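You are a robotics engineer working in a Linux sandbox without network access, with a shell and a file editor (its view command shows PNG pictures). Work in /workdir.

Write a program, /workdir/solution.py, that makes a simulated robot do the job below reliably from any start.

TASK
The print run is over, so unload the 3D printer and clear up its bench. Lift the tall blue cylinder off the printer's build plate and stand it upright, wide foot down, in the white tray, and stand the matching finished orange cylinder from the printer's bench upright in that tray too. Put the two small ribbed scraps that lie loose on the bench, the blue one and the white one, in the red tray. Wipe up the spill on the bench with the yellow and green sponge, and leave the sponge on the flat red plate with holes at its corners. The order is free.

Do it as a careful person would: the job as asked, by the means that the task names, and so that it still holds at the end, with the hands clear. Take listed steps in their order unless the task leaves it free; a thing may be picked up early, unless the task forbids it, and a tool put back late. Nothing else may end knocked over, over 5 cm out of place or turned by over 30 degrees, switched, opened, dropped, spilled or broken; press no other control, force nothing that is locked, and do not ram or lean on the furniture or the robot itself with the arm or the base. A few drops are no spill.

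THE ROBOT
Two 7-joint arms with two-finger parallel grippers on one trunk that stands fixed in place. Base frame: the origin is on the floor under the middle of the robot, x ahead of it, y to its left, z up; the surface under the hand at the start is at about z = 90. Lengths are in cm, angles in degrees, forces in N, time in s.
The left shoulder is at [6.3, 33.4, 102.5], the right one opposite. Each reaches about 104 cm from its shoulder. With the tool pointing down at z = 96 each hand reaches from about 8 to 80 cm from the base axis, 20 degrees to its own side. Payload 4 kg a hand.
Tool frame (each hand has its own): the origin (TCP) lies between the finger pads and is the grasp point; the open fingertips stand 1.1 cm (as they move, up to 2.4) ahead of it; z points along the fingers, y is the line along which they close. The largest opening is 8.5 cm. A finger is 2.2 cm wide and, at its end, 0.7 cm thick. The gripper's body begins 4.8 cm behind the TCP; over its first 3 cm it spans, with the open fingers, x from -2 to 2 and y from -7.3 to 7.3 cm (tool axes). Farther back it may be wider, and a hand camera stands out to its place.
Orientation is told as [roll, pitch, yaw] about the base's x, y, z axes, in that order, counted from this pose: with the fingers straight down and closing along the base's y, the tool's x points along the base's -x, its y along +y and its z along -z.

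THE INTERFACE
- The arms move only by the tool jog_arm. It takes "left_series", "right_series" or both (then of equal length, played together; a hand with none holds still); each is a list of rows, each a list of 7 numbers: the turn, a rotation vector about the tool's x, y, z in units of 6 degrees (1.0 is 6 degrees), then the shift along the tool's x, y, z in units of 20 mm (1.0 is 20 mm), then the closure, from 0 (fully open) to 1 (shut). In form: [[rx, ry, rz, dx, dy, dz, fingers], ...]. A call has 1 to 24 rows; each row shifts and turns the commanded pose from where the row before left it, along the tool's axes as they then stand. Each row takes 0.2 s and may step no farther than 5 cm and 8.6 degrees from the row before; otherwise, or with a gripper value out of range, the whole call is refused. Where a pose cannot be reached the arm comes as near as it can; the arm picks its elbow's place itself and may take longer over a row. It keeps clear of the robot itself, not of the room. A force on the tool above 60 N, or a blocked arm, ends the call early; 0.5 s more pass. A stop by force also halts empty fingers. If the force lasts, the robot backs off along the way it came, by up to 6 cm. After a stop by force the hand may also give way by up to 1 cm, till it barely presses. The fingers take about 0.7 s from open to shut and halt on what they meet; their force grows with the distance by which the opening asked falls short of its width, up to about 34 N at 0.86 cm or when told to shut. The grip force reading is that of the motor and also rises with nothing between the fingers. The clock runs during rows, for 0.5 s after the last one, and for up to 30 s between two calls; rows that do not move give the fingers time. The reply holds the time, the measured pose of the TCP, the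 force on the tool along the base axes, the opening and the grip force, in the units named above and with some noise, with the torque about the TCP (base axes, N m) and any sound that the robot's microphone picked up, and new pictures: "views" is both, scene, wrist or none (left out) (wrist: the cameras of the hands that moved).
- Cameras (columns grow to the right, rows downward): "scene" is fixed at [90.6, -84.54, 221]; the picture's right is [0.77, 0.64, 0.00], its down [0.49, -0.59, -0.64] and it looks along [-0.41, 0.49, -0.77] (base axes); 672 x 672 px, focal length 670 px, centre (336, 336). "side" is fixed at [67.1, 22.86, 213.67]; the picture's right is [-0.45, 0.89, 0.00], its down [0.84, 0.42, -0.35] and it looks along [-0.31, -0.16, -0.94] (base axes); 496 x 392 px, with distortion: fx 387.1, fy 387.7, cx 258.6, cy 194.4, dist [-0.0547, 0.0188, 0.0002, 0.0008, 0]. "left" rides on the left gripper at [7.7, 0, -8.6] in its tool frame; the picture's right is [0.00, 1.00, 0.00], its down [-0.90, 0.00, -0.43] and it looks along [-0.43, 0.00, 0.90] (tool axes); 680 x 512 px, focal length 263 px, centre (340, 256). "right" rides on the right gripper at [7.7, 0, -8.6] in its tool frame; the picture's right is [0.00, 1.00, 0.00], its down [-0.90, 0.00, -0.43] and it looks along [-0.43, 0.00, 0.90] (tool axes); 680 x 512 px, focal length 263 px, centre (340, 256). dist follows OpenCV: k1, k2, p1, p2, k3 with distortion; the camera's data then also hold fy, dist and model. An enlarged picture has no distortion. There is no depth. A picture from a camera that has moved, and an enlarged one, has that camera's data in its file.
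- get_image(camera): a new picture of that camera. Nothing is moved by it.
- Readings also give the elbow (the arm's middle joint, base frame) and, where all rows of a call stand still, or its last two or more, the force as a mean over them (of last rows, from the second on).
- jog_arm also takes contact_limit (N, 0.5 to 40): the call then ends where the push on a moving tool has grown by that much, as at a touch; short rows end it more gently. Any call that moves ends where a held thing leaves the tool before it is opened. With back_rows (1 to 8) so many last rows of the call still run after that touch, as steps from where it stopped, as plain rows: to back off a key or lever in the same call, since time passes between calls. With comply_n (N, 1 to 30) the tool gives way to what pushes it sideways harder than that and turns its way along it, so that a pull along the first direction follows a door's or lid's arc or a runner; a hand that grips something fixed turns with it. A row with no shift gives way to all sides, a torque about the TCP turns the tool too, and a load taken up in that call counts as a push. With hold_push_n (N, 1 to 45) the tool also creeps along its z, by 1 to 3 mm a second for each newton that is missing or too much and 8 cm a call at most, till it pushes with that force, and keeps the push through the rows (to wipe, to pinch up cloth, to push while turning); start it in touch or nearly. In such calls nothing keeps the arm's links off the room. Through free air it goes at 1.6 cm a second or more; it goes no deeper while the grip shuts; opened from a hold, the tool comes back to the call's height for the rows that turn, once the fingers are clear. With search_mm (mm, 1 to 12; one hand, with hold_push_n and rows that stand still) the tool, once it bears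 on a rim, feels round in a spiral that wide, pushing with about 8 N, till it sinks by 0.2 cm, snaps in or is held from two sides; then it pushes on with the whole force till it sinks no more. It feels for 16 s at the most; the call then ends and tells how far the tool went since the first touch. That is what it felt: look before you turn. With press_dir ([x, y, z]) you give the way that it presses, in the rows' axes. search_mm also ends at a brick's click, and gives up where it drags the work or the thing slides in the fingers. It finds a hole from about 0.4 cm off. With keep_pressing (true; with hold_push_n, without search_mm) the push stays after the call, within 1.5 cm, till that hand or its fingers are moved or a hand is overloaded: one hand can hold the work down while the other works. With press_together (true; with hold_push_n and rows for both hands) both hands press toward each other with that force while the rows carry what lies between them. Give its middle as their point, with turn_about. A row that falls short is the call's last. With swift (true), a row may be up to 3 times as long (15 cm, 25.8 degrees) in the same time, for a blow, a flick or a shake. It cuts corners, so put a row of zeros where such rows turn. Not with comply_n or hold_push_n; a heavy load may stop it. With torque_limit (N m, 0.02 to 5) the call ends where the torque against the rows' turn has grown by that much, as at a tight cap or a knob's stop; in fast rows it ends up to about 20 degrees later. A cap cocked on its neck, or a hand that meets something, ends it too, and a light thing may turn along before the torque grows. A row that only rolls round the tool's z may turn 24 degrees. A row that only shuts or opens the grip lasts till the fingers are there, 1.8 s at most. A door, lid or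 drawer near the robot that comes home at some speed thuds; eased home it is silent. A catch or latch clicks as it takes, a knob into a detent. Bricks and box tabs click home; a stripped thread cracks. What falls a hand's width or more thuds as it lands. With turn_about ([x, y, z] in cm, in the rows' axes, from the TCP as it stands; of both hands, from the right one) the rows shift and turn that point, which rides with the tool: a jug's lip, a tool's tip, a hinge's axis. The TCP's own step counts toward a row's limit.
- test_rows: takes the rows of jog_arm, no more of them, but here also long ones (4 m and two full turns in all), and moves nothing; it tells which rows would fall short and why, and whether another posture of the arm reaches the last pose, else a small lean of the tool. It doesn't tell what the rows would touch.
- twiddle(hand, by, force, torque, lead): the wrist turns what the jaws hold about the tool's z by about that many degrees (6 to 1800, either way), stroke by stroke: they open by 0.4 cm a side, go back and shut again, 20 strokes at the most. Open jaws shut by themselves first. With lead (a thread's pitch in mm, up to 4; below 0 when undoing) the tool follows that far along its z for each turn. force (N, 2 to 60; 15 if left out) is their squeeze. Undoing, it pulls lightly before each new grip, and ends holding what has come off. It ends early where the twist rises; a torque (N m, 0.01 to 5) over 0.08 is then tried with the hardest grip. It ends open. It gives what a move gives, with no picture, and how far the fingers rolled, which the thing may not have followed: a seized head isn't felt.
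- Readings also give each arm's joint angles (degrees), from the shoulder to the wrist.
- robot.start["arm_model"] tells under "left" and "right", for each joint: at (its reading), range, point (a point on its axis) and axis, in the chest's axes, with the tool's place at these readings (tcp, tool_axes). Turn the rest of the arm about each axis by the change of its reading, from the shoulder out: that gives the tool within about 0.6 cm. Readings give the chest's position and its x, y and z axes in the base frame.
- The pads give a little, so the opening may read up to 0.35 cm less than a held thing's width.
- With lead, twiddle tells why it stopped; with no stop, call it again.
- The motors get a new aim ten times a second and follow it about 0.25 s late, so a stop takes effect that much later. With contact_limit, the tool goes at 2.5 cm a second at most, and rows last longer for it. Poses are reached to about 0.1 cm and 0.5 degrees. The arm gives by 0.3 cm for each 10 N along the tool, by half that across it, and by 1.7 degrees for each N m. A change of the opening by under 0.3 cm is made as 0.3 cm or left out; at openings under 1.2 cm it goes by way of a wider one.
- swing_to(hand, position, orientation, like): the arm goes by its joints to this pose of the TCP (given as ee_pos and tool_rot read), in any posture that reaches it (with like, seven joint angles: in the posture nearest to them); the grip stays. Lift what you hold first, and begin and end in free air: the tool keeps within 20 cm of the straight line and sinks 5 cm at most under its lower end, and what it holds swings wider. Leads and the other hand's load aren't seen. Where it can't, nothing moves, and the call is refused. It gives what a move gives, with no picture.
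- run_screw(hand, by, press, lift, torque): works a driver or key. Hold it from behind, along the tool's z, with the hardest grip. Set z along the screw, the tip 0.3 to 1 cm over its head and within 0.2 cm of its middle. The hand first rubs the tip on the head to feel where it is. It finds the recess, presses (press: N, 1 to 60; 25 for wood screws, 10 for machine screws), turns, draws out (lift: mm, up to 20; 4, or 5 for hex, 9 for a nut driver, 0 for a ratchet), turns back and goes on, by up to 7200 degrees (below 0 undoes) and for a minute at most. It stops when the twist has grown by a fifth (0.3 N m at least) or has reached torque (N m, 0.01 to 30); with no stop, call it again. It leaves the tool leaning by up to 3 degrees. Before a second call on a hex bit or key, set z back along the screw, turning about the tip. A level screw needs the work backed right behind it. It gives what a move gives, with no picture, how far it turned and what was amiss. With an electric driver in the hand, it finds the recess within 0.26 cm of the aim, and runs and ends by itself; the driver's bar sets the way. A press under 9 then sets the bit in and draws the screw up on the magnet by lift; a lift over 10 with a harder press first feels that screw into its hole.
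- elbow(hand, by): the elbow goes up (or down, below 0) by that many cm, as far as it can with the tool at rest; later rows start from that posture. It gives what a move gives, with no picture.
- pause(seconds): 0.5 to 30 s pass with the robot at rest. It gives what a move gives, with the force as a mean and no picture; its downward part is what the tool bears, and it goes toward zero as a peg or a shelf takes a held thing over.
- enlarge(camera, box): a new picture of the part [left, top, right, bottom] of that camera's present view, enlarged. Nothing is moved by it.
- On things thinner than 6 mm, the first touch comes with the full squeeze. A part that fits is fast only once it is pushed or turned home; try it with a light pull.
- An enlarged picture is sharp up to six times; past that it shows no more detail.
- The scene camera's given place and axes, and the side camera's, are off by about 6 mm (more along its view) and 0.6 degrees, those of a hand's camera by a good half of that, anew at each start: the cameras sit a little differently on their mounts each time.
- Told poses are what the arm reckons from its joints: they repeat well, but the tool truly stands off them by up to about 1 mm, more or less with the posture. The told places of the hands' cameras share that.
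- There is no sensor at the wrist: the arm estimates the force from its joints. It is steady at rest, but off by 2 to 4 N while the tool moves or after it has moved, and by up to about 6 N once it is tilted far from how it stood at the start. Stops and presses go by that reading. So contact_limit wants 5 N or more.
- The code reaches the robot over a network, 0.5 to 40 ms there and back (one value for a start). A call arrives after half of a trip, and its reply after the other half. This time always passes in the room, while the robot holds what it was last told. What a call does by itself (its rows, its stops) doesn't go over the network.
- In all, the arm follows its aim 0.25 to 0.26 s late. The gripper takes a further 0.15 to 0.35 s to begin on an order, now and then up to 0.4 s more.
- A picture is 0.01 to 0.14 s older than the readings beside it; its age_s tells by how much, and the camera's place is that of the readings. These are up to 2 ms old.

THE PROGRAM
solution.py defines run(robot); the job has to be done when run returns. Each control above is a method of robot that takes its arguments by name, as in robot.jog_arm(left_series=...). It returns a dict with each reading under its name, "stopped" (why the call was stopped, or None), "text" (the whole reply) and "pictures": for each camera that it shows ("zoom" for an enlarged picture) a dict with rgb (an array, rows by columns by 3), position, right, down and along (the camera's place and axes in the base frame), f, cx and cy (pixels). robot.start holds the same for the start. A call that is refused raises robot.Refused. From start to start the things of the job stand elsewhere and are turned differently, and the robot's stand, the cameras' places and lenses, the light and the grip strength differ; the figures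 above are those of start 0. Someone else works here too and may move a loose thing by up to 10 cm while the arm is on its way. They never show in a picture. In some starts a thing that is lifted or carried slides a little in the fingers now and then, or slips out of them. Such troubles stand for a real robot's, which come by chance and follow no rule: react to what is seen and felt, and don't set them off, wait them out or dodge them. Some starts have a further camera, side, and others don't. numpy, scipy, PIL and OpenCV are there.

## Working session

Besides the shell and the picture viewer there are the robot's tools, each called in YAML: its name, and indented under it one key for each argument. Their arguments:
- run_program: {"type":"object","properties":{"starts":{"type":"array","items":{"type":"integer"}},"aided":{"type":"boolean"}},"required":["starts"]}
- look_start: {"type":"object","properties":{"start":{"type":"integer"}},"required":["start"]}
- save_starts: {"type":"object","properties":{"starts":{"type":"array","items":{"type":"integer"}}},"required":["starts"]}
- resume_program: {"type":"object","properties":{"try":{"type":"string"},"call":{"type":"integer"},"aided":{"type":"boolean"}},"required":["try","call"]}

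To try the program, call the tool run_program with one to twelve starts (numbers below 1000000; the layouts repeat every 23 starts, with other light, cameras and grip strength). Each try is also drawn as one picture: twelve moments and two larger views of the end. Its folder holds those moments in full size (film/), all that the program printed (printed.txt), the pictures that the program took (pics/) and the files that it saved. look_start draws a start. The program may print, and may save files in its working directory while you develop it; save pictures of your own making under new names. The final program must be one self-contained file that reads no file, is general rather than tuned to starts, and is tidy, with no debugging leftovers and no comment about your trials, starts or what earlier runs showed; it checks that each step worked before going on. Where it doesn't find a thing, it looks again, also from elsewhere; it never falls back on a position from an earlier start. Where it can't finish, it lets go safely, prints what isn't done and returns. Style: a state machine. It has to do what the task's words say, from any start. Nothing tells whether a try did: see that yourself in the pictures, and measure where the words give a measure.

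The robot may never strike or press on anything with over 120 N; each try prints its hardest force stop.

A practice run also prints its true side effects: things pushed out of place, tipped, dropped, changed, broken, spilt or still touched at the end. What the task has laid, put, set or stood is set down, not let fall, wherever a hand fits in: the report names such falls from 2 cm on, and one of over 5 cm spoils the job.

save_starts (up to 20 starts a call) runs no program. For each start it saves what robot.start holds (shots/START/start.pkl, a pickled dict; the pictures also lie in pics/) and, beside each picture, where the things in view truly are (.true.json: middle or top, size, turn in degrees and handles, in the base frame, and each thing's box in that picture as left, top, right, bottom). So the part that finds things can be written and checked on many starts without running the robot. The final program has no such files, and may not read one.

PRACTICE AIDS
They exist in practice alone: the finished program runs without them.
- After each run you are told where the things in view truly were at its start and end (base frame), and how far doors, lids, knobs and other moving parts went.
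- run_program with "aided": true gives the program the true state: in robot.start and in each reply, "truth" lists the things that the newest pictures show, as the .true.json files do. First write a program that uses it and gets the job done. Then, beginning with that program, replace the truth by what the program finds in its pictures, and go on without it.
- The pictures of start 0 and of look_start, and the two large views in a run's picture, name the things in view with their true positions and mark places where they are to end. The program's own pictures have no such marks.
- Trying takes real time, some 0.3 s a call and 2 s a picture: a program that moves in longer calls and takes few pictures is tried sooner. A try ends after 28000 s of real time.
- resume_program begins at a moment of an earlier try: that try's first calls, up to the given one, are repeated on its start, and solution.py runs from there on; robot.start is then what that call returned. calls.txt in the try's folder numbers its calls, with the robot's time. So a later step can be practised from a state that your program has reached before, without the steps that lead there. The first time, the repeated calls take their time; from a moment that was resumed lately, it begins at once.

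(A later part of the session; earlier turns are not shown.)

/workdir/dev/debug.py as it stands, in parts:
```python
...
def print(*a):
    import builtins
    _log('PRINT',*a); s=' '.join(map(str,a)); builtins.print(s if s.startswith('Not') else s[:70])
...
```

run_program:
  starts: [419,420,421,422,423,424,425,426,427,428,429,430]

```text
start 419: the program ran to its end; ended at 325 s after 234 calls; force stops 0; side effects: none; picture: runs/048_start419/film.png
truly, at the start (base frame, cm): blue cylinder middle [83.3, 7.7, 106.1], turned -92.0 degrees; finished parts tray top [35.8, -13.4, 90.3], turned -161.0 degrees; printed cylinder middle [44.3, -48.0, 96.8], turned -13.0 degrees; support scrap middle [33.4, 1.0, 90.5], turned 159.0 degrees; scrap tray middle [45.3, 9.8, 91.7], turned 76.0 degrees; support scrap middle [34.6, -28.5, 90.5], turned 101.0 degrees; sponge middle [30.2, 43.1, 91.6]; printed base plate middle [37.7, 26.7, 90.9], turned 77.0 degrees; support scrap middle [41.4, 10.2, 90.9], turned 140.0 degrees; cable chain middle [65.5, 13.7, 122.9], slid to 0.0 (shut 0.0, open 5.2); printer print button middle [61.9, -17.1, 105.2], slid to -0.0 (shut 0.0, open 0.2); finished parts tray middle [35.8, -13.4, 91.5], turned -161.0 degrees; printer heat button middle [61.9, -20.3, 105.2], slid to -0.0 (shut 0.0, open 0.2); support scrap middle [49.5, 13.0, 90.9], turned -174.0 degrees; printer home button middle [61.9, -17.1, 102.4], slid to -0.0 (shut 0.0, open 0.2); printer purge button middle [61.9, -23.5, 105.2], slid to -0.0 (shut 0.0, open 0.2)
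truly, at the end (base frame, cm): blue cylinder middle [41.2, -12.7, 97.2], turned -82.0 degrees; finished parts tray top [35.8, -13.4, 90.3], turned -161.0 degrees; printed cylinder middle [30.6, -15.2, 97.2], turned 77.0 degrees; support scrap middle [45.0, 13.6, 90.9], turned -123.0 degrees; scrap tray middle [45.3, 9.8, 91.7], turned 76.0 degrees; support scrap middle [46.1, 8.4, 90.9], turned 139.0 degrees; sponge middle [37.7, 26.8, 93.4]; printed base plate middle [37.7, 26.7, 90.9], turned 77.0 degrees
truly, parts that move: cable chain slides from 0 (shut) to 52 (open) mm: 0 at the start, 0 to 0 on the way, 0 at the end; printer print button slides from 0 (shut) to 2 (open) mm: -0 at the start, -0 to -0 on the way, -0 at the end; printer heat button slides from 0 (shut) to 2 (open) mm: -0 at the start, -0 to -0 on the way, -0 at the end; printer home button slides from 0 (shut) to 2 (open) mm: -0 at the start, -0 to -0 on the way, -0 at the end; printer purge button slides from 0 (shut) to 2 (open) mm: -0 at the start, -0 to -0 on the way, -0 at the end; printer gantry slides from 0 (shut) to 162 (open) mm: 0 at the start, 0 to 0 on the way, 0 at the end; print head slides from 0 (shut) to 100 (open) mm: 0 at the start, 0 to 0 on the way, 0 at the end; printer bed out button slides from 0 (shut) to 2 (open) mm: -0 at the start, -0 to -0 on the way, -0 at the end
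grip (white scrap): the fingers closed to 0.0 cm
The job is done.

start 420: the program ran to its end; ended at 304 s after 212 calls; force stops 0; side effects: none; picture: runs/048_start420/film.png
truly, at the start (base frame, cm): blue cylinder middle [83.3, 12.7, 106.1], turned -92.0 degrees; finished parts tray top [33.3, -6.9, 90.3], turned -2.0 degrees; printed cylinder middle [24.6, -48.8, 96.8], turned -63.0 degrees; support scrap middle [49.7, 0.3, 90.5], turned -5.0 degrees; scrap tray middle [45.3, 21.9, 91.7], turned -153.0 degrees; support scrap middle [32.4, -51.7, 90.5], turned -107.0 degrees; sponge middle [23.0, 41.1, 91.6]; printed base plate middle [41.1, 47.7, 90.9], turned 114.0 degrees; finished parts tray middle [33.3, -6.9, 91.5], turned -2.0 degrees; printer print button middle [61.9, -12.1, 105.2], slid to -0.0 (shut 0.0, open 0.2); printer heat button middle [61.9, -15.3, 105.2], slid to -0.0 (shut 0.0, open 0.2); support scrap middle [40.1, 23.0, 90.9], turned -43.0 degrees; printer purge button middle [61.9, -18.5, 105.2], slid to -0.0 (shut 0.0, open 0.2); printer home button middle [61.9, -12.1, 102.4], slid to -0.0 (shut 0.0, open 0.2); printer bed out button middle [61.9, -15.3, 102.4], slid to -0.0 (shut 0.0, open 0.2); printer stop button middle [61.9, -18.5, 102.4], slid to -0.0 (shut 0.0, open 0.2)
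truly, at the end (base frame, cm): blue cylinder middle [38.4, -7.7, 97.2], turned -72.0 degrees; finished parts tray top [33.3, -6.9, 90.3], turned -2.0 degrees; printed cylinder middle [27.8, -7.2, 97.2], turned 47.0 degrees; support scrap middle [46.1, 24.9, 90.9], turned 80.0 degrees; scrap tray middle [45.3, 21.9, 91.7], turned -153.0 degrees; support scrap middle [45.4, 21.8, 90.9], turned 10.0 degrees; sponge middle [41.2, 47.7, 93.4]; printed base plate middle [41.1, 47.7, 90.9], turned 114.0 degrees
truly, parts that move: printer print button slides from 0 (shut) to 2 (open) mm: -0 at the start, -0 to -0 on the way, -0 at the end; printer heat button slides from 0 (shut) to 2 (open) mm: -0 at the start, -0 to -0 on the way, -0 at the end; printer purge button slides from 0 (shut) to 2 (open) mm: -0 at the start, -0 to -0 on the way, -0 at the end; printer home button slides from 0 (shut) to 2 (open) mm: -0 at the start, -0 to -0 on the way, -0 at the end; printer bed out button slides from 0 (shut) to 2 (open) mm: -0 at the start, -0 to -0 on the way, -0 at the end; printer stop button slides from 0 (shut) to 2 (open) mm: -0 at the start, -0 to -0 on the way, -0 at the end; cable chain slides from 0 (shut) to 52 (open) mm: 0 at the start, 0 to 0 on the way, 0 at the end; printer gantry slides from 0 (shut) to 162 (open) mm: 0 at the start, 0 to 0 on the way, 0 at the end
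The job is done.

start 421: the program ran to its end; ended at 319 s after 217 calls; force stops 0; side effects: none; picture: runs/048_start421/film.png
truly, at the start (base frame, cm): blue cylinder middle [83.3, 7.7, 106.1], turned -92.0 degrees; finished parts tray top [34.6, -17.2, 90.3], turned -156.0 degrees; printed cylinder middle [26.0, -41.5, 96.8], turned -30.0 degrees; support scrap middle [42.2, 1.3, 90.5], turned -144.0 degrees; scrap tray middle [45.6, 14.8, 91.7], turned -12.0 degrees; support scrap middle [48.3, -37.2, 90.5], turned -35.0 degrees; sponge middle [23.5, 42.3, 91.6]; printed base plate middle [36.4, 39.0, 90.9], turned -24.0 degrees; finished parts tray middle [34.6, -17.2, 91.5], turned -156.0 degrees; printer print button middle [61.9, -17.1, 105.2], slid to -0.0 (shut 0.0, open 0.2); printer heat button middle [61.9, -20.3, 105.2], slid to -0.0 (shut 0.0, open 0.2); support scrap middle [45.9, 18.7, 90.9], turned 52.0 degrees; printer home button middle [61.9, -17.1, 102.4], slid to -0.0 (shut 0.0, open 0.2); printer purge button middle [61.9, -23.5, 105.2], slid to -0.0 (shut 0.0, open 0.2); printer bed out button middle [61.9, -20.3, 102.4], slid to -0.0 (shut 0.0, open 0.2); cable chain middle [65.5, 13.7, 122.9], slid to 0.0 (shut 0.0, open 5.2)
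truly, at the end (base frame, cm): blue cylinder middle [39.2, -13.6, 97.2], turned -152.0 degrees; finished parts tray top [34.6, -17.2, 90.3], turned -157.0 degrees; printed cylinder middle [29.9, -19.4, 97.2], turned 50.0 degrees; support scrap middle [41.8, 14.1, 90.9], turned -160.0 degrees; scrap tray middle [45.6, 14.8, 91.7], turned -12.0 degrees; support scrap middle [45.9, 14.6, 90.9], turned 10.0 degrees; sponge middle [36.3, 39.1, 93.4]; printed base plate middle [36.4, 39.0, 90.9], turned -24.0 degrees
truly, parts that move: printer print button slides from 0 (shut) to 2 (open) mm: -0 at the start, -0 to -0 on the way, -0 at the end; printer heat button slides from 0 (shut) to 2 (open) mm: -0 at the start, -0 to -0 on the way, -0 at the end; printer home button slides from 0 (shut) to 2 (open) mm: -0 at the start, -0 to -0 on the way, -0 at the end; printer purge button slides from 0 (shut) to 2 (open) mm: -0 at the start, -0 to -0 on the way, -0 at the end; printer bed out button slides from 0 (shut) to 2 (open) mm: -0 at the start, -0 to -0 on the way, -0 at the end; cable chain slides from 0 (shut) to 52 (open) mm: 0 at the start, 0 to 0 on the way, 0 at the end; printer gantry slides from 0 (shut) to 162 (open) mm: 0 at the start, 0 to 0 on the way, 0 at the end; print head slides from 0 (shut) to 100 (open) mm: 0 at the start, 0 to 0 on the way, 0 at the end
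The job is done.

start 422: the program ran to its end; ended at 321 s after 214 calls; force stops 0; side effects: none; picture: runs/048_start422/film.png
truly, at the start (base frame, cm): blue cylinder middle [78.3, 7.7, 106.1], turned -92.0 degrees; finished parts tray top [30.1, -14.1, 90.3], turned 144.0 degrees; printed cylinder middle [32.1, -56.6, 96.8], turned 14.0 degrees; support scrap middle [52.2, -2.1, 90.5], turned 170.0 degrees; scrap tray middle [39.0, 15.0, 91.7], turned 168.0 degrees; support scrap middle [25.5, -49.3, 90.5], turned 138.0 degrees; sponge middle [30.1, 44.0, 91.6]; printed base plate middle [38.0, 29.6, 90.9], turned -10.0 degrees; cable chain middle [60.5, 13.7, 122.9], slid to 0.0 (shut 0.0, open 5.2); printer print button middle [56.9, -17.1, 105.2], slid to -0.0 (shut 0.0, open 0.2); printer heat button middle [56.9, -20.3, 105.2], slid to -0.0 (shut 0.0, open 0.2); printer purge button middle [56.9, -23.5, 105.2], slid to -0.0 (shut 0.0, open 0.2); printer home button middle [56.9, -17.1, 102.4], slid to -0.0 (shut 0.0, open 0.2); printer bed out button middle [56.9, -20.3, 102.4], slid to -0.0 (shut 0.0, open 0.2); finished parts tray middle [30.1, -14.1, 91.5], turned 144.0 degrees; printer stop button middle [56.9, -23.5, 102.4], slid to -0.0 (shut 0.0, open 0.2)
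truly, at the end (base frame, cm): blue cylinder middle [34.8, -16.9, 97.2], turned -142.0 degrees; finished parts tray top [30.1, -14.1, 90.3], turned 144.0 degrees; printed cylinder middle [25.4, -10.6, 97.2], turned 145.0 degrees; support scrap middle [41.5, 16.8, 90.9], turned 138.0 degrees; scrap tray middle [39.0, 15.0, 91.7], turned 168.0 degrees; support scrap middle [37.5, 15.0, 90.9], turned -130.0 degrees; sponge middle [37.9, 29.4, 93.4]; printed base plate middle [38.0, 29.6, 90.9], turned -10.0 degrees; sanding block middle [50.5, 64.0, 91.5], turned -32.0 degrees
truly, parts that move: cable chain slides from 0 (shut) to 52 (open) mm: 0 at the start, 0 to 0 on the way, 0 at the end; printer print button slides from 0 (shut) to 2 (open) mm: -0 at the start, -0 to -0 on the way, -0 at the end; printer heat button slides from 0 (shut) to 2 (open) mm: -0 at the start, -0 to -0 on the way, -0 at the end; printer purge button slides from 0 (shut) to 2 (open) mm: -0 at the start, -0 to -0 on the way, -0 at the end; printer home button slides from 0 (shut) to 2 (open) mm: -0 at the start, -0 to -0 on the way, -0 at the end; printer bed out button slides from 0 (shut) to 2 (open) mm: -0 at the start, -0 to -0 on the way, -0 at the end; printer stop button slides from 0 (shut) to 2 (open) mm: -0 at the start, -0 to -0 on the way, -0 at the end; printer unload button slides from 0 (shut) to 2 (open) mm: -0 at the start, -0 to -0 on the way, -0 at the end
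The job is done.

start 423: the program ran to its end; ended at 332 s after 229 calls; force stops 0; side effects: none; picture: runs/048_start423/film.png
truly, at the start (base frame, cm): blue cylinder middle [83.3, 2.7, 106.1], turned -92.0 degrees; finished parts tray top [32.3, -14.1, 90.3], turned -90.0 degrees; printed cylinder middle [30.2, -47.8, 96.8], turned 16.0 degrees; support scrap middle [46.1, -28.2, 90.5], turned -47.0 degrees; scrap tray middle [45.0, 7.0, 91.7], turned -90.0 degrees; support scrap middle [41.9, -48.4, 90.5], turned 21.0 degrees; sponge middle [26.3, 39.1, 91.6]; printed base plate middle [39.8, 25.3, 90.9], turned -169.0 degrees; cable chain middle [65.5, 8.7, 122.9], slid to 0.0 (shut 0.0, open 5.2); finished parts tray middle [32.3, -14.1, 91.5], turned -90.0 degrees; support scrap middle [41.6, 2.9, 90.9], turned 20.0 degrees; support scrap middle [48.9, 7.5, 90.9], turned -26.0 degrees; printer print button middle [61.9, -22.1, 105.2], slid to -0.0 (shut 0.0, open 0.2); printer heat button middle [61.9, -25.3, 105.2], slid to -0.0 (shut 0.0, open 0.2); printer purge button middle [61.9, -28.5, 105.2], slid to -0.0 (shut 0.0, open 0.2); printer home button middle [61.9, -22.1, 102.4], slid to -0.0 (shut 0.0, open 0.2)
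truly, at the end (base frame, cm): blue cylinder middle [33.5, -18.9, 97.2], turned -152.0 degrees; finished parts tray top [32.3, -14.1, 90.3], turned -90.0 degrees; printed cylinder middle [32.6, -8.5, 97.2], turned 121.0 degrees; support scrap middle [46.0, 2.9, 90.9], turned -2.0 degrees; scrap tray middle [45.0, 7.0, 91.7], turned -90.0 degrees; support scrap middle [43.6, 7.1, 90.9], turned 60.0 degrees; sponge middle [40.1, 25.2, 93.4]; printed base plate middle [39.8, 25.3, 90.9], turned -169.0 degrees
truly, parts that move: cable chain slides from 0 (shut) to 52 (open) mm: 0 at the start, 0 to 0 on the way, 0 at the end; printer print button slides from 0 (shut) to 2 (open) mm: -0 at the start, -0 to -0 on the way, -0 at the end; printer heat button slides from 0 (shut) to 2 (open) mm: -0 at the start, -0 to -0 on the way, -0 at the end; printer purge button slides from 0 (shut) to 2 (open) mm: -0 at the start, -0 to -0 on the way, -0 at the end; printer home button slides from 0 (shut) to 2 (open) mm: -0 at the start, -0 to -0 on the way, -0 at the end; printer bed out button slides from 0 (shut) to 2 (open) mm: -0 at the start, -0 to -0 on the way, -0 at the end; printer stop button slides from 0 (shut) to 2 (open) mm: -0 at the start, -0 to -0 on the way, -0 at the end; printer unload button slides from 0 (shut) to 2 (open) mm: -0 at the start, -0 to -0 on the way, -0 at the end
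grip (blue scrap): the fingers closed to 0.0 cm
The job is done.

start 424: the program ran to its end; ended at 386 s after 269 calls; force stops 0; side effects: none; picture: runs/048_start424/film.png
truly, at the start (base frame, cm): blue cylinder middle [78.3, 2.7, 106.1], turned -92.0 degrees; finished parts tray top [36.9, -21.3, 90.3], turned 1.0 degrees; printed cylinder middle [20.0, -48.1, 96.8], turned -173.0 degrees; support scrap middle [29.4, -8.1, 90.5], turned -106.0 degrees; scrap tray middle [39.9, 9.9, 91.7], turned -12.0 degrees; support scrap middle [25.2, -62.0, 90.5], turned 167.0 degrees; sponge middle [22.8, 36.6, 91.6]; printed base plate middle [37.5, 24.0, 90.9], turned -6.0 degrees; cable chain middle [60.5, 8.7, 122.9], slid to 0.0 (shut 0.0, open 5.2); printer print button middle [56.9, -22.1, 105.2], slid to -0.0 (shut 0.0, open 0.2); printer heat button middle [56.9, -25.3, 105.2], slid to -0.0 (shut 0.0, open 0.2); finished parts tray middle [36.9, -21.3, 91.5], turned 1.0 degrees; support scrap middle [40.2, 13.8, 90.9], turned 52.0 degrees; printer home button middle [56.9, -22.1, 102.4], slid to -0.0 (shut 0.0, open 0.2); printer purge button middle [56.9, -28.5, 105.2], slid to -0.0 (shut 0.0, open 0.2); support scrap middle [43.2, 5.8, 90.9], turned 98.0 degrees
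truly, at the end (base frame, cm): blue cylinder middle [42.0, -21.0, 97.2], turned -112.0 degrees; finished parts tray top [36.9, -21.3, 90.3], turned 1.0 degrees; printed cylinder middle [31.4, -21.4, 97.2], turned -83.0 degrees; support scrap middle [36.0, 9.6, 90.9], turned -20.0 degrees; scrap tray middle [39.9, 9.9, 91.7], turned -12.0 degrees; support scrap middle [41.0, 9.7, 90.9], turned -100.0 degrees; sponge middle [36.9, 23.8, 93.4]; printed base plate middle [37.5, 24.0, 90.9], turned -6.0 degrees; sanding block middle [50.5, 59.0, 91.5], turned -32.0 degrees; memory stick middle [50.0, -39.2, 93.0], turned -90.0 degrees
truly, parts that move: cable chain slides from 0 (shut) to 52 (open) mm: 0 at the start, 0 to 0 on the way, 0 at the end; printer print button slides from 0 (shut) to 2 (open) mm: -0 at the start, -0 to -0 on the way, -0 at the end; printer heat button slides from 0 (shut) to 2 (open) mm: -0 at the start, -0 to -0 on the way, -0 at the end; printer home button slides from 0 (shut) to 2 (open) mm: -0 at the start, -0 to -0 on the way, -0 at the end; printer purge button slides from 0 (shut) to 2 (open) mm: -0 at the start, -0 to -0 on the way, -0 at the end; printer bed out button slides from 0 (shut) to 2 (open) mm: -0 at the start, -0 to -0 on the way, -0 at the end; printer stop button slides from 0 (shut) to 2 (open) mm: -0 at the start, -0 to -0 on the way, -0 at the end; printer unload button slides from 0 (shut) to 2 (open) mm: -0 at the start, -0 to -0 on the way, -0 at the end
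The job is done.

start 425: the program ran to its end; ended at 290 s after 210 calls; force stops 0; side effects: none; picture: runs/048_start425/film.png
truly, at the start (base frame, cm): blue cylinder middle [78.3, 7.7, 106.1], turned -92.0 degrees; finished parts tray top [27.7, -12.4, 90.3], turned 42.0 degrees; printed cylinder middle [24.4, -48.4, 96.8], turned -9.0 degrees; support scrap middle [55.7, -5.7, 90.5], turned 85.0 degrees; scrap tray middle [40.0, 13.1, 91.7], turned -126.0 degrees; support scrap middle [29.7, -39.3, 90.5], turned -98.0 degrees; sponge middle [28.0, 35.3, 91.6]; printed base plate middle [38.8, 32.8, 90.9], turned 89.0 degrees; cable chain middle [60.5, 13.7, 122.9], slid to 0.0 (shut 0.0, open 5.2); printer print button middle [56.9, -17.1, 105.2], slid to -0.0 (shut 0.0, open 0.2); printer heat button middle [56.9, -20.3, 105.2], slid to -0.0 (shut 0.0, open 0.2); printer purge button middle [56.9, -23.5, 105.2], slid to -0.0 (shut 0.0, open 0.2); printer home button middle [56.9, -17.1, 102.4], slid to -0.0 (shut 0.0, open 0.2); printer bed out button middle [56.9, -20.3, 102.4], slid to -0.0 (shut 0.0, open 0.2); support scrap middle [34.8, 11.8, 90.9], turned -16.0 degrees; printer stop button middle [56.9, -23.5, 102.4], slid to -0.0 (shut 0.0, open 0.2)
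truly, at the end (base frame, cm): blue cylinder middle [31.3, -7.9, 97.2], turned -148.0 degrees; printed cylinder middle [23.6, -15.8, 97.2], turned 113.0 degrees; support scrap middle [42.8, 15.3, 90.9], turned 110.0 degrees; scrap tray middle [40.0, 13.1, 91.7], turned -126.0 degrees; support scrap middle [39.8, 12.8, 90.9], turned -40.0 degrees; sponge middle [38.8, 32.9, 93.4]; printed base plate middle [38.8, 32.8, 90.9], turned 89.0 degrees; sanding block middle [50.5, 64.0, 91.5], turned -32.0 degrees
truly, parts that move: cable chain slides from 0 (shut) to 52 (open) mm: 0 at the start, 0 to 0 on the way, 0 at the end; printer print button slides from 0 (shut) to 2 (open) mm: -0 at the start, -0 to -0 on the way, -0 at the end; printer heat button slides from 0 (shut) to 2 (open) mm: -0 at the start, -0 to -0 on the way, -0 at the end; printer purge button slides from 0 (shut) to 2 (open) mm: -0 at the start, -0 to -0 on the way, -0 at the end; printer home button slides from 0 (shut) to 2 (open) mm: -0 at the start, -0 to -0 on the way, -0 at the end; printer bed out button slides from 0 (shut) to 2 (open) mm: -0 at the start, -0 to -0 on the way, -0 at the end; printer stop button slides from 0 (shut) to 2 (open) mm: -0 at the start, -0 to -0 on the way, -0 at the end; printer unload button slides from 0 (shut) to 2 (open) mm: -0 at the start, -0 to -0 on the way, -0 at the end
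The job is done.

start 426: the program ran to its end; ended at 323 s after 221 calls; force stops 0; side effects: none; picture: runs/048_start426/film.png
truly, at the start (base frame, cm): blue cylinder middle [83.3, 7.7, 106.1], turned -92.0 degrees; finished parts tray top [39.2, -13.6, 90.3], turned -87.0 degrees; printed cylinder middle [34.5, -37.9, 96.8], turned -64.0 degrees; support scrap middle [54.8, -3.1, 90.5], turned 132.0 degrees; scrap tray middle [45.4, 16.3, 91.7], turned -174.0 degrees; support scrap middle [27.4, -53.6, 90.5], turned 122.0 degrees; sponge middle [28.9, 37.4, 91.6]; printed base plate middle [42.4, 35.8, 90.9], turned 79.0 degrees; finished parts tray middle [39.2, -13.6, 91.5], turned -87.0 degrees; cable chain middle [65.5, 13.7, 122.9], slid to 0.0 (shut 0.0, open 5.2); support scrap middle [40.9, 19.2, 90.9], turned -64.0 degrees; support scrap middle [46.3, 12.5, 90.9], turned -110.0 degrees; printer print button middle [61.9, -17.1, 105.2], slid to -0.0 (shut 0.0, open 0.2); printer heat button middle [61.9, -20.3, 105.2], slid to -0.0 (shut 0.0, open 0.2); printer purge button middle [61.9, -23.5, 105.2], slid to -0.0 (shut 0.0, open 0.2); printer home button middle [61.9, -17.1, 102.4], slid to -0.0 (shut 0.0, open 0.2)
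truly, at the end (base frame, cm): blue cylinder middle [37.7, -18.9, 97.2], turned -102.0 degrees; finished parts tray top [39.2, -13.6, 90.3], turned -87.0 degrees; printed cylinder middle [39.0, -7.8, 97.2], turned -14.0 degrees; support scrap middle [47.8, 17.9, 90.9], turned 129.0 degrees; scrap tray middle [45.4, 16.3, 91.7], turned -174.0 degrees; support scrap middle [44.1, 15.8, 90.9], turned -130.0 degrees; sponge middle [42.3, 35.7, 93.4]; printed base plate middle [42.4, 35.8, 90.9], turned 79.0 degrees
truly, parts that move: cable chain slides from 0 (shut) to 52 (open) mm: 0 at the start, 0 to 0 on the way, 0 at the end; printer print button slides from 0 (shut) to 2 (open) mm: -0 at the start, -0 to -0 on the way, -0 at the end; printer heat button slides from 0 (shut) to 2 (open) mm: -0 at the start, -0 to -0 on the way, -0 at the end; printer purge button slides from 0 (shut) to 2 (open) mm: -0 at the start, -0 to -0 on the way, -0 at the end; printer home button slides from 0 (shut) to 2 (open) mm: -0 at the start, -0 to -0 on the way, -0 at the end; printer bed out button slides from 0 (shut) to 2 (open) mm: -0 at the start, -0 to -0 on the way, -0 at the end; printer stop button slides from 0 (shut) to 2 (open) mm: -0 at the start, -0 to -0 on the way, -0 at the end; printer unload button slides from 0 (shut) to 2 (open) mm: -0 at the start, -0 to -0 on the way, -0 at the end
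The job is done.

start 427: the program ran to its end; ended at 382 s after 250 calls; force stops 1, the hardest at 60 N; side effects: none; picture: runs/048_start427/film.png
truly, at the start (base frame, cm): blue cylinder middle [83.3, 7.7, 106.1], turned -92.0 degrees; finished parts tray top [44.8, -16.2, 90.3], turned -12.0 degrees; printed cylinder middle [31.2, -46.1, 96.8], turned -176.0 degrees; support scrap middle [44.0, -1.2, 90.5], turned 123.0 degrees; scrap tray middle [46.1, 12.7, 91.7], turned -171.0 degrees; support scrap middle [43.5, -41.2, 90.5], turned -60.0 degrees; sponge middle [29.7, 44.0, 91.6]; printed base plate middle [44.0, 31.0, 90.9], turned -90.0 degrees; finished parts tray middle [44.8, -16.2, 91.5], turned -12.0 degrees; cable chain middle [65.5, 13.7, 122.9], slid to 0.0 (shut 0.0, open 5.2); printer print button middle [61.9, -17.1, 105.2], slid to -0.0 (shut 0.0, open 0.2); printer heat button middle [61.9, -20.3, 105.2], slid to -0.0 (shut 0.0, open 0.2); printer purge button middle [61.9, -23.5, 105.2], slid to -0.0 (shut 0.0, open 0.2); printer home button middle [61.9, -17.1, 102.4], slid to -0.0 (shut 0.0, open 0.2); printer bed out button middle [61.9, -20.3, 102.4], slid to -0.0 (shut 0.0, open 0.2); printer stop button middle [61.9, -23.5, 102.4], slid to -0.0 (shut 0.0, open 0.2)
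truly, at the end (base frame, cm): blue cylinder middle [40.5, -14.9, 97.2], turned -107.0 degrees; finished parts tray top [44.8, -16.2, 90.3], turned -12.0 degrees; printed cylinder middle [50.1, -17.2, 97.2], turned -106.0 degrees; support scrap middle [42.7, 11.1, 90.9], turned -162.0 degrees; scrap tray middle [46.1, 12.7, 91.7], turned -171.0 degrees; support scrap middle [46.0, 13.9, 90.9], turned -20.0 degrees; sponge middle [43.9, 31.3, 93.4]; printed base plate middle [44.0, 31.0, 90.9], turned -90.0 degrees
truly, parts that move: cable chain slides from 0 (shut) to 52 (open) mm: 0 at the start, 0 to 0 on the way, 0 at the end; printer print button slides from 0 (shut) to 2 (open) mm: -0 at the start, -0 to -0 on the way, -0 at the end; printer heat button slides from 0 (shut) to 2 (open) mm: -0 at the start, -0 to -0 on the way, -0 at the end; printer purge button slides from 0 (shut) to 2 (open) mm: -0 at the start, -0 to -0 on the way, -0 at the end; printer home button slides from 0 (shut) to 2 (open) mm: -0 at the start, -0 to -0 on the way, -0 at the end; printer bed out button slides from 0 (shut) to 2 (open) mm: -0 at the start, -0 to -0 on the way, -0 at the end; printer stop button slides from 0 (shut) to 2 (open) mm: -0 at the start, -0 to -0 on the way, -0 at the end; printer unload button slides from 0 (shut) to 2 (open) mm: -0 at the start, -0 to -0 on the way, -0 at the end
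grip (white scrap): the fingers closed to 0.0 cm
The job is done.

start 428: the program ran to its end; ended at 372 s after 246 calls; force stops 0; side effects: none; picture: runs/048_start428/film.png
truly, at the start (base frame, cm): blue cylinder middle [78.3, 12.7, 106.1], turned -92.0 degrees; finished parts tray top [24.1, -7.2, 90.3], turned -67.0 degrees; printed cylinder middle [17.7, -47.9, 96.8], turned -172.0 degrees; support scrap middle [51.3, -6.0, 90.5], turned 101.0 degrees; scrap tray middle [39.2, 18.9, 91.7], turned 87.0 degrees; support scrap middle [27.1, -41.3, 90.5], turned -33.0 degrees; sponge middle [27.5, 49.0, 91.6]; printed base plate middle [35.9, 34.3, 90.9], turned 11.0 degrees; printer print button middle [56.9, -12.1, 105.2], slid to -0.0 (shut 0.0, open 0.2); printer heat button middle [56.9, -15.3, 105.2], slid to -0.0 (shut 0.0, open 0.2); printer purge button middle [56.9, -18.5, 105.2], slid to -0.0 (shut 0.0, open 0.2); printer home button middle [56.9, -12.1, 102.4], slid to -0.0 (shut 0.0, open 0.2); printer bed out button middle [56.9, -15.3, 102.4], slid to -0.0 (shut 0.0, open 0.2); printer stop button middle [56.9, -18.5, 102.4], slid to -0.0 (shut 0.0, open 0.2); cable chain middle [60.5, 18.7, 122.9], slid to 0.0 (shut 0.0, open 5.2); support scrap middle [35.3, 18.6, 90.9], turned 151.0 degrees
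truly, at the end (base frame, cm): blue cylinder middle [27.7, -11.8, 97.2], turned -142.0 degrees; finished parts tray top [24.1, -7.2, 90.3], turned -67.0 degrees; printed cylinder middle [21.9, -1.8, 97.2], turned -52.0 degrees; support scrap middle [40.0, 16.1, 90.9], turned 100.0 degrees; scrap tray middle [39.2, 18.9, 91.7], turned 87.0 degrees; support scrap middle [39.2, 20.1, 90.9], turned 20.0 degrees; sponge middle [35.9, 34.1, 93.4]; printed base plate middle [35.9, 34.3, 90.9], turned 11.0 degrees; open glue pot middle [47.0, 43.5, 90.9], turned -90.0 degrees; sanding block middle [50.5, 69.0, 91.5], turned -32.0 degrees
truly, parts that move: printer print button slides from 0 (shut) to 2 (open) mm: -0 at the start, -0 to -0 on the way, -0 at the end; printer heat button slides from 0 (shut) to 2 (open) mm: -0 at the start, -0 to -0 on the way, -0 at the end; printer purge button slides from 0 (shut) to 2 (open) mm: -0 at the start, -0 to -0 on the way, -0 at the end; printer home button slides from 0 (shut) to 2 (open) mm: -0 at the start, -0 to -0 on the way, -0 at the end; printer bed out button slides from 0 (shut) to 2 (open) mm: -0 at the start, -0 to -0 on the way, -0 at the end; printer stop button slides from 0 (shut) to 2 (open) mm: -0 at the start, -0 to -0 on the way, -0 at the end; cable chain slides from 0 (shut) to 52 (open) mm: 0 at the start, 0 to 0 on the way, 0 at the end; printer gantry slides from 0 (shut) to 162 (open) mm: 0 at the start, 0 to 0 on the way, 0 at the end
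grip (blue scrap): the fingers closed to 0.0 cm
The job is done.

start 429: the program ran to its end; ended at 352 s after 236 calls; force stops 0; side effects: none; picture: runs/048_start429/film.png
truly, at the start (base frame, cm): blue cylinder middle [88.3, 12.7, 106.1], turned -92.0 degrees; finished parts tray top [39.5, -11.8, 90.3], turned 155.0 degrees; printed cylinder middle [38.6, -48.5, 96.8], turned -79.0 degrees; support scrap middle [65.6, -4.1, 90.5], turned -101.0 degrees; scrap tray middle [48.0, 27.0, 91.7], turned 94.0 degrees; support scrap middle [53.5, -37.9, 90.5], turned 53.0 degrees; sponge middle [31.3, 46.9, 91.6]; printed base plate middle [51.0, 55.7, 90.9], turned 22.0 degrees; memory stick middle [60.0, -29.2, 93.0], turned -90.0 degrees; memory stick middle [60.0, -25.8, 93.0], turned -90.0 degrees; support scrap middle [44.2, 26.2, 90.9], turned 158.0 degrees; support scrap middle [51.1, 31.3, 90.9], turned -156.0 degrees; stick rack middle [60.0, -27.5, 90.7], turned -90.0 degrees; open glue pot middle [57.0, 43.5, 90.9], turned -90.0 degrees; printer purge button middle [66.9, -18.5, 105.2], slid to -0.0 (shut 0.0, open 0.2); foam glue dabber middle [61.5, 37.5, 92.5]
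truly, at the end (base frame, cm): blue cylinder middle [43.6, -13.6, 97.2], turned -159.0 degrees; finished parts tray top [39.5, -11.8, 90.3], turned 155.0 degrees; printed cylinder middle [34.5, -9.3, 97.2], turned 20.0 degrees; support scrap middle [46.4, 30.7, 90.9], turned 9.0 degrees; scrap tray middle [48.0, 27.0, 91.7], turned 94.0 degrees; support scrap middle [49.0, 26.2, 90.9], turned 102.0 degrees; sponge middle [50.7, 55.4, 93.4]; printed base plate middle [51.0, 55.7, 90.9], turned 22.0 degrees
truly, parts that move: printer purge button slides from 0 (shut) to 2 (open) mm: -0 at the start, -0 to -0 on the way, -0 at the end; cable chain slides from 0 (shut) to 52 (open) mm: 0 at the start, 0 to 0 on the way, 0 at the end; printer stop button slides from 0 (shut) to 2 (open) mm: -0 at the start, -0 to -0 on the way, -0 at the end; printer heat button slides from 0 (shut) to 2 (open) mm: -0 at the start, -0 to -0 on the way, -0 at the end; printer bed out button slides from 0 (shut) to 2 (open) mm: -0 at the start, -0 to -0 on the way, -0 at the end; printer print button slides from 0 (shut) to 2 (open) mm: -0 at the start, -0 to -0 on the way, -0 at the end; printer home button slides from 0 (shut) to 2 (open) mm: -0 at the start, -0 to -0 on the way, -0 at the end; printer load button slides from 0 (shut) to 2 (open) mm: -0 at the start, -0 to -0 on the way, -0 at the end
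set_down (blue cylinder): it met something 1.4 cm above its place
set_down (blue cylinder): it met something 1.5 cm above its place
The job is done.

start 430: the program ran to its end; ended at 307 s after 210 calls; force stops 0; side effects: none; picture: runs/048_start430/film.png
truly, at the start (base frame, cm): blue cylinder middle [88.3, 7.7, 106.1], turned -92.0 degrees; finished parts tray top [31.7, -16.9, 90.3], turned -90.0 degrees; printed cylinder middle [50.6, -32.4, 96.8], turned 166.0 degrees; support scrap middle [48.8, 0.6, 90.5], turned 93.0 degrees; scrap tray middle [50.1, 15.6, 91.7], turned -61.0 degrees; support scrap middle [52.6, -45.8, 90.5], turned 41.0 degrees; sponge middle [31.7, 31.1, 91.6]; printed base plate middle [45.5, 32.5, 90.9], turned -19.0 degrees; finished parts tray middle [31.7, -16.9, 91.5], turned -90.0 degrees; support scrap middle [49.2, 10.4, 90.9], turned 49.0 degrees; support scrap middle [53.2, 17.9, 90.9], turned 3.0 degrees; printer purge button middle [66.9, -23.5, 105.2], slid to -0.0 (shut 0.0, open 0.2); printer home button middle [66.9, -17.1, 102.4], slid to -0.0 (shut 0.0, open 0.2); printer bed out button middle [66.9, -20.3, 102.4], slid to -0.0 (shut 0.0, open 0.2); cable chain middle [70.5, 13.7, 122.9], slid to 0.0 (shut 0.0, open 5.2); printer stop button middle [66.9, -23.5, 102.4], slid to -0.0 (shut 0.0, open 0.2)
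truly, at the end (base frame, cm): blue cylinder middle [33.5, -21.8, 97.2], turned -151.0 degrees; finished parts tray top [31.7, -16.9, 90.3], turned -90.0 degrees; printed cylinder middle [32.0, -11.3, 97.2], turned -124.0 degrees; support scrap middle [48.2, 18.7, 90.9], turned -150.0 degrees; scrap tray middle [50.1, 15.6, 91.7], turned -61.0 degrees; support scrap middle [48.9, 14.8, 90.9], turned 99.0 degrees; sponge middle [45.4, 32.6, 93.4]; printed base plate middle [45.5, 32.5, 90.9], turned -19.0 degrees
truly, parts that move: printer purge button slides from 0 (shut) to 2 (open) mm: -0 at the start, -0 to -0 on the way, -0 at the end; printer home button slides from 0 (shut) to 2 (open) mm: -0 at the start, -0 to -0 on the way, -0 at the end; printer bed out button slides from 0 (shut) to 2 (open) mm: -0 at the start, -0 to -0 on the way, -0 at the end; cable chain slides from 0 (shut) to 52 (open) mm: 0 at the start, 0 to 0 on the way, 0 at the end; printer stop button slides from 0 (shut) to 2 (open) mm: -0 at the start, -0 to -0 on the way, -0 at the end; printer print button slides from 0 (shut) to 2 (open) mm: -0 at the start, -0 to -0 on the way, -0 at the end; printer heat button slides from 0 (shut) to 2 (open) mm: -0 at the start, -0 to -0 on the way, -0 at the end; printer gantry slides from 0 (shut) to 162 (open) mm: 0 at the start, 0 to 0 on the way, 0 at the end
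The job is done.
```

```bash
cd /workdir && cmp solution.py runs/048_start430/solution.py && echo same && ls runs/048_start429/film && ls runs/048_start429/pics | grep png | tr '\n' ' '; echo; tail -n +1 runs/048_start42[79]/printed.txt; grep -v "jog_arm$\|get_image$\|test_rows$\|pause$" runs/048_start427/calls.txt | head
```

```text
same
00_0s.png
01_17s.png
02_40s.png
03_59s.png
04_83s.png
05_106s.png
06_136s.png
07_164s.png
08_210s.png
09_246s.png
10_305s.png
11_352s.png
000_left.png 000_right.png 000_scene.png 000_side.png 007_left.png 010_left.png 014_left.png 021_right.png 024_right.png 028_right.png 031_right.png 039_left.png 045_right.png 050_right.png 062_right.png 076_left.png 079_left.png 084_left.png 091_left.png 102_left.png 110_left.png 113_left.png 117_left.png 120_left.png 124_left.png 133_left.png 153_left.png 156_left.png 164_left.png 170_right.png 173_right.png 181_right.png 183_right.png 195_right.png 205_right.png 215_right.png 224_right.png 227_right.png 230_right.png 235_right.png 237_right.png 245_right.png 248_right.png 256_right.png 259_right.png 265_left.png 268_left.png 271_left.png 
==> runs/048_start427/printed.txt <==
grip (white scrap): the fingers closed to 0.0 cm
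The job is done.

==> runs/048_start429/printed.txt <==
set_down (blue cylinder): it met something 1.4 cm above its place
set_down (blue cylinder): it met something 1.5 cm above its place
The job is done.
167 254.7 s swing_to
172 265.7 s swing_to
250 381.6 s swing_to
```

View /workdir/runs/048_start429/film.png

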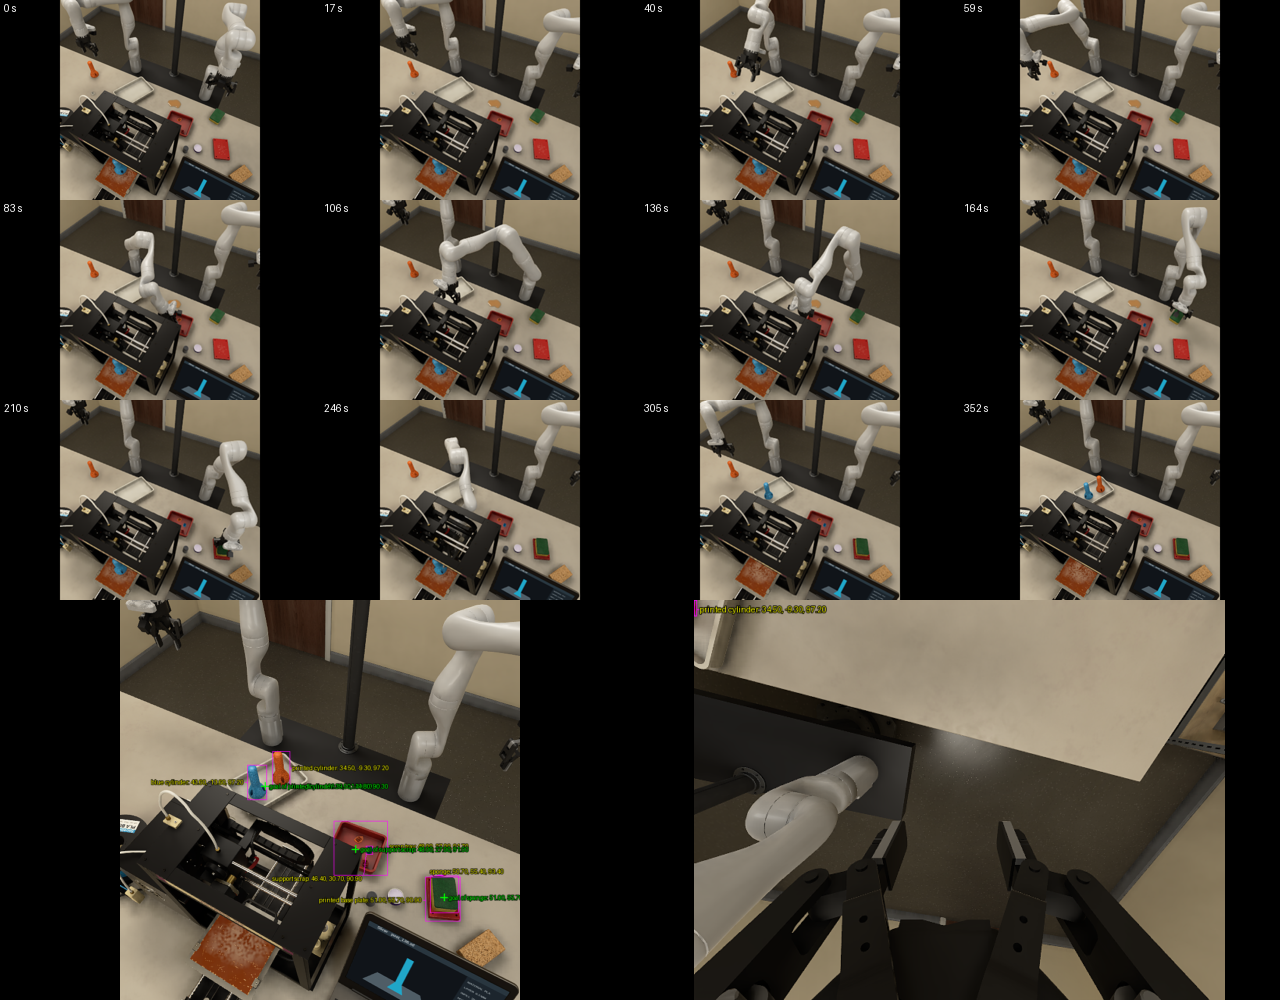

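```bash
cd /workdir && cmp solution.py runs/048_start430/solution.py && echo same && ls runs/048_start419 runs/048_start419/film && for d in runs/048_start4*; do echo "== $d"; cat $d/printed.txt | tail -12; done
```

```text
same
runs/048_start419:
calls.txt
film
film.png
pics
printed.txt
solution.py

runs/048_start419/film:
00_0s.png
01_18s.png
02_42s.png
03_61s.png
04_79s.png
05_111s.png
06_131s.png
07_165s.png
08_195s.png
09_231s.png
10_290s.png
11_325s.png
== runs/048_start419
grip (white scrap): the fingers closed to 0.0 cm
The job is done.
== runs/048_start420
The job is done.
== runs/048_start421
The job is done.
== runs/048_start422
The job is done.
== runs/048_start423
grip (blue scrap): the fingers closed to 0.0 cm
The job is done.
== runs/048_start424
The job is done.
== runs/048_start425
The job is done.
== runs/048_start426
The job is done.
== runs/048_start427
grip (white scrap): the fingers closed to 0.0 cm
The job is done.
== runs/048_start428
grip (blue scrap): the fingers closed to 0.0 cm
The job is done.
== runs/048_start429
set_down (blue cylinder): it met something 1.4 cm above its place
set_down (blue cylinder): it met something 1.5 cm above its place
The job is done.
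== runs/048_start430
The job is done.
```

```bash
cd /workdir && python3 - <<'E'
import glob
from PIL import Image, ImageDraw
ds=sorted(glob.glob('runs/048_start4*'))
for part in range(3):
    sub=ds[part*4:part*4+4]
    ims=[]
    for d in sub:
        fs=sorted(glob.glob(d+'/film/*.png'))
        a=Image.open(fs[0]).convert('RGB'); b=Image.open([f for f in fs if '/11_' in f][0]).convert('RGB')
        ims.append((d,a,b))
    w,h=ims[0][1].size
    print(w,h)
    s=480/w
    W,H=480,int(h*s)
    M=Image.new('RGB',(W*4,H*2))
    for i,(d,a,b) in enumerate(ims):
        M.paste(a.resize((W,H)),(i*W,0)); M.paste(b.resize((W,H)),(i*W,H))
        ImageDraw.Draw(M).text((i*W+4,4),d,fill=(255,255,0))
    M.save(f'/tmp/final_montage_{part}.png')
E
```

```text
640 400
640 400
640 400
```

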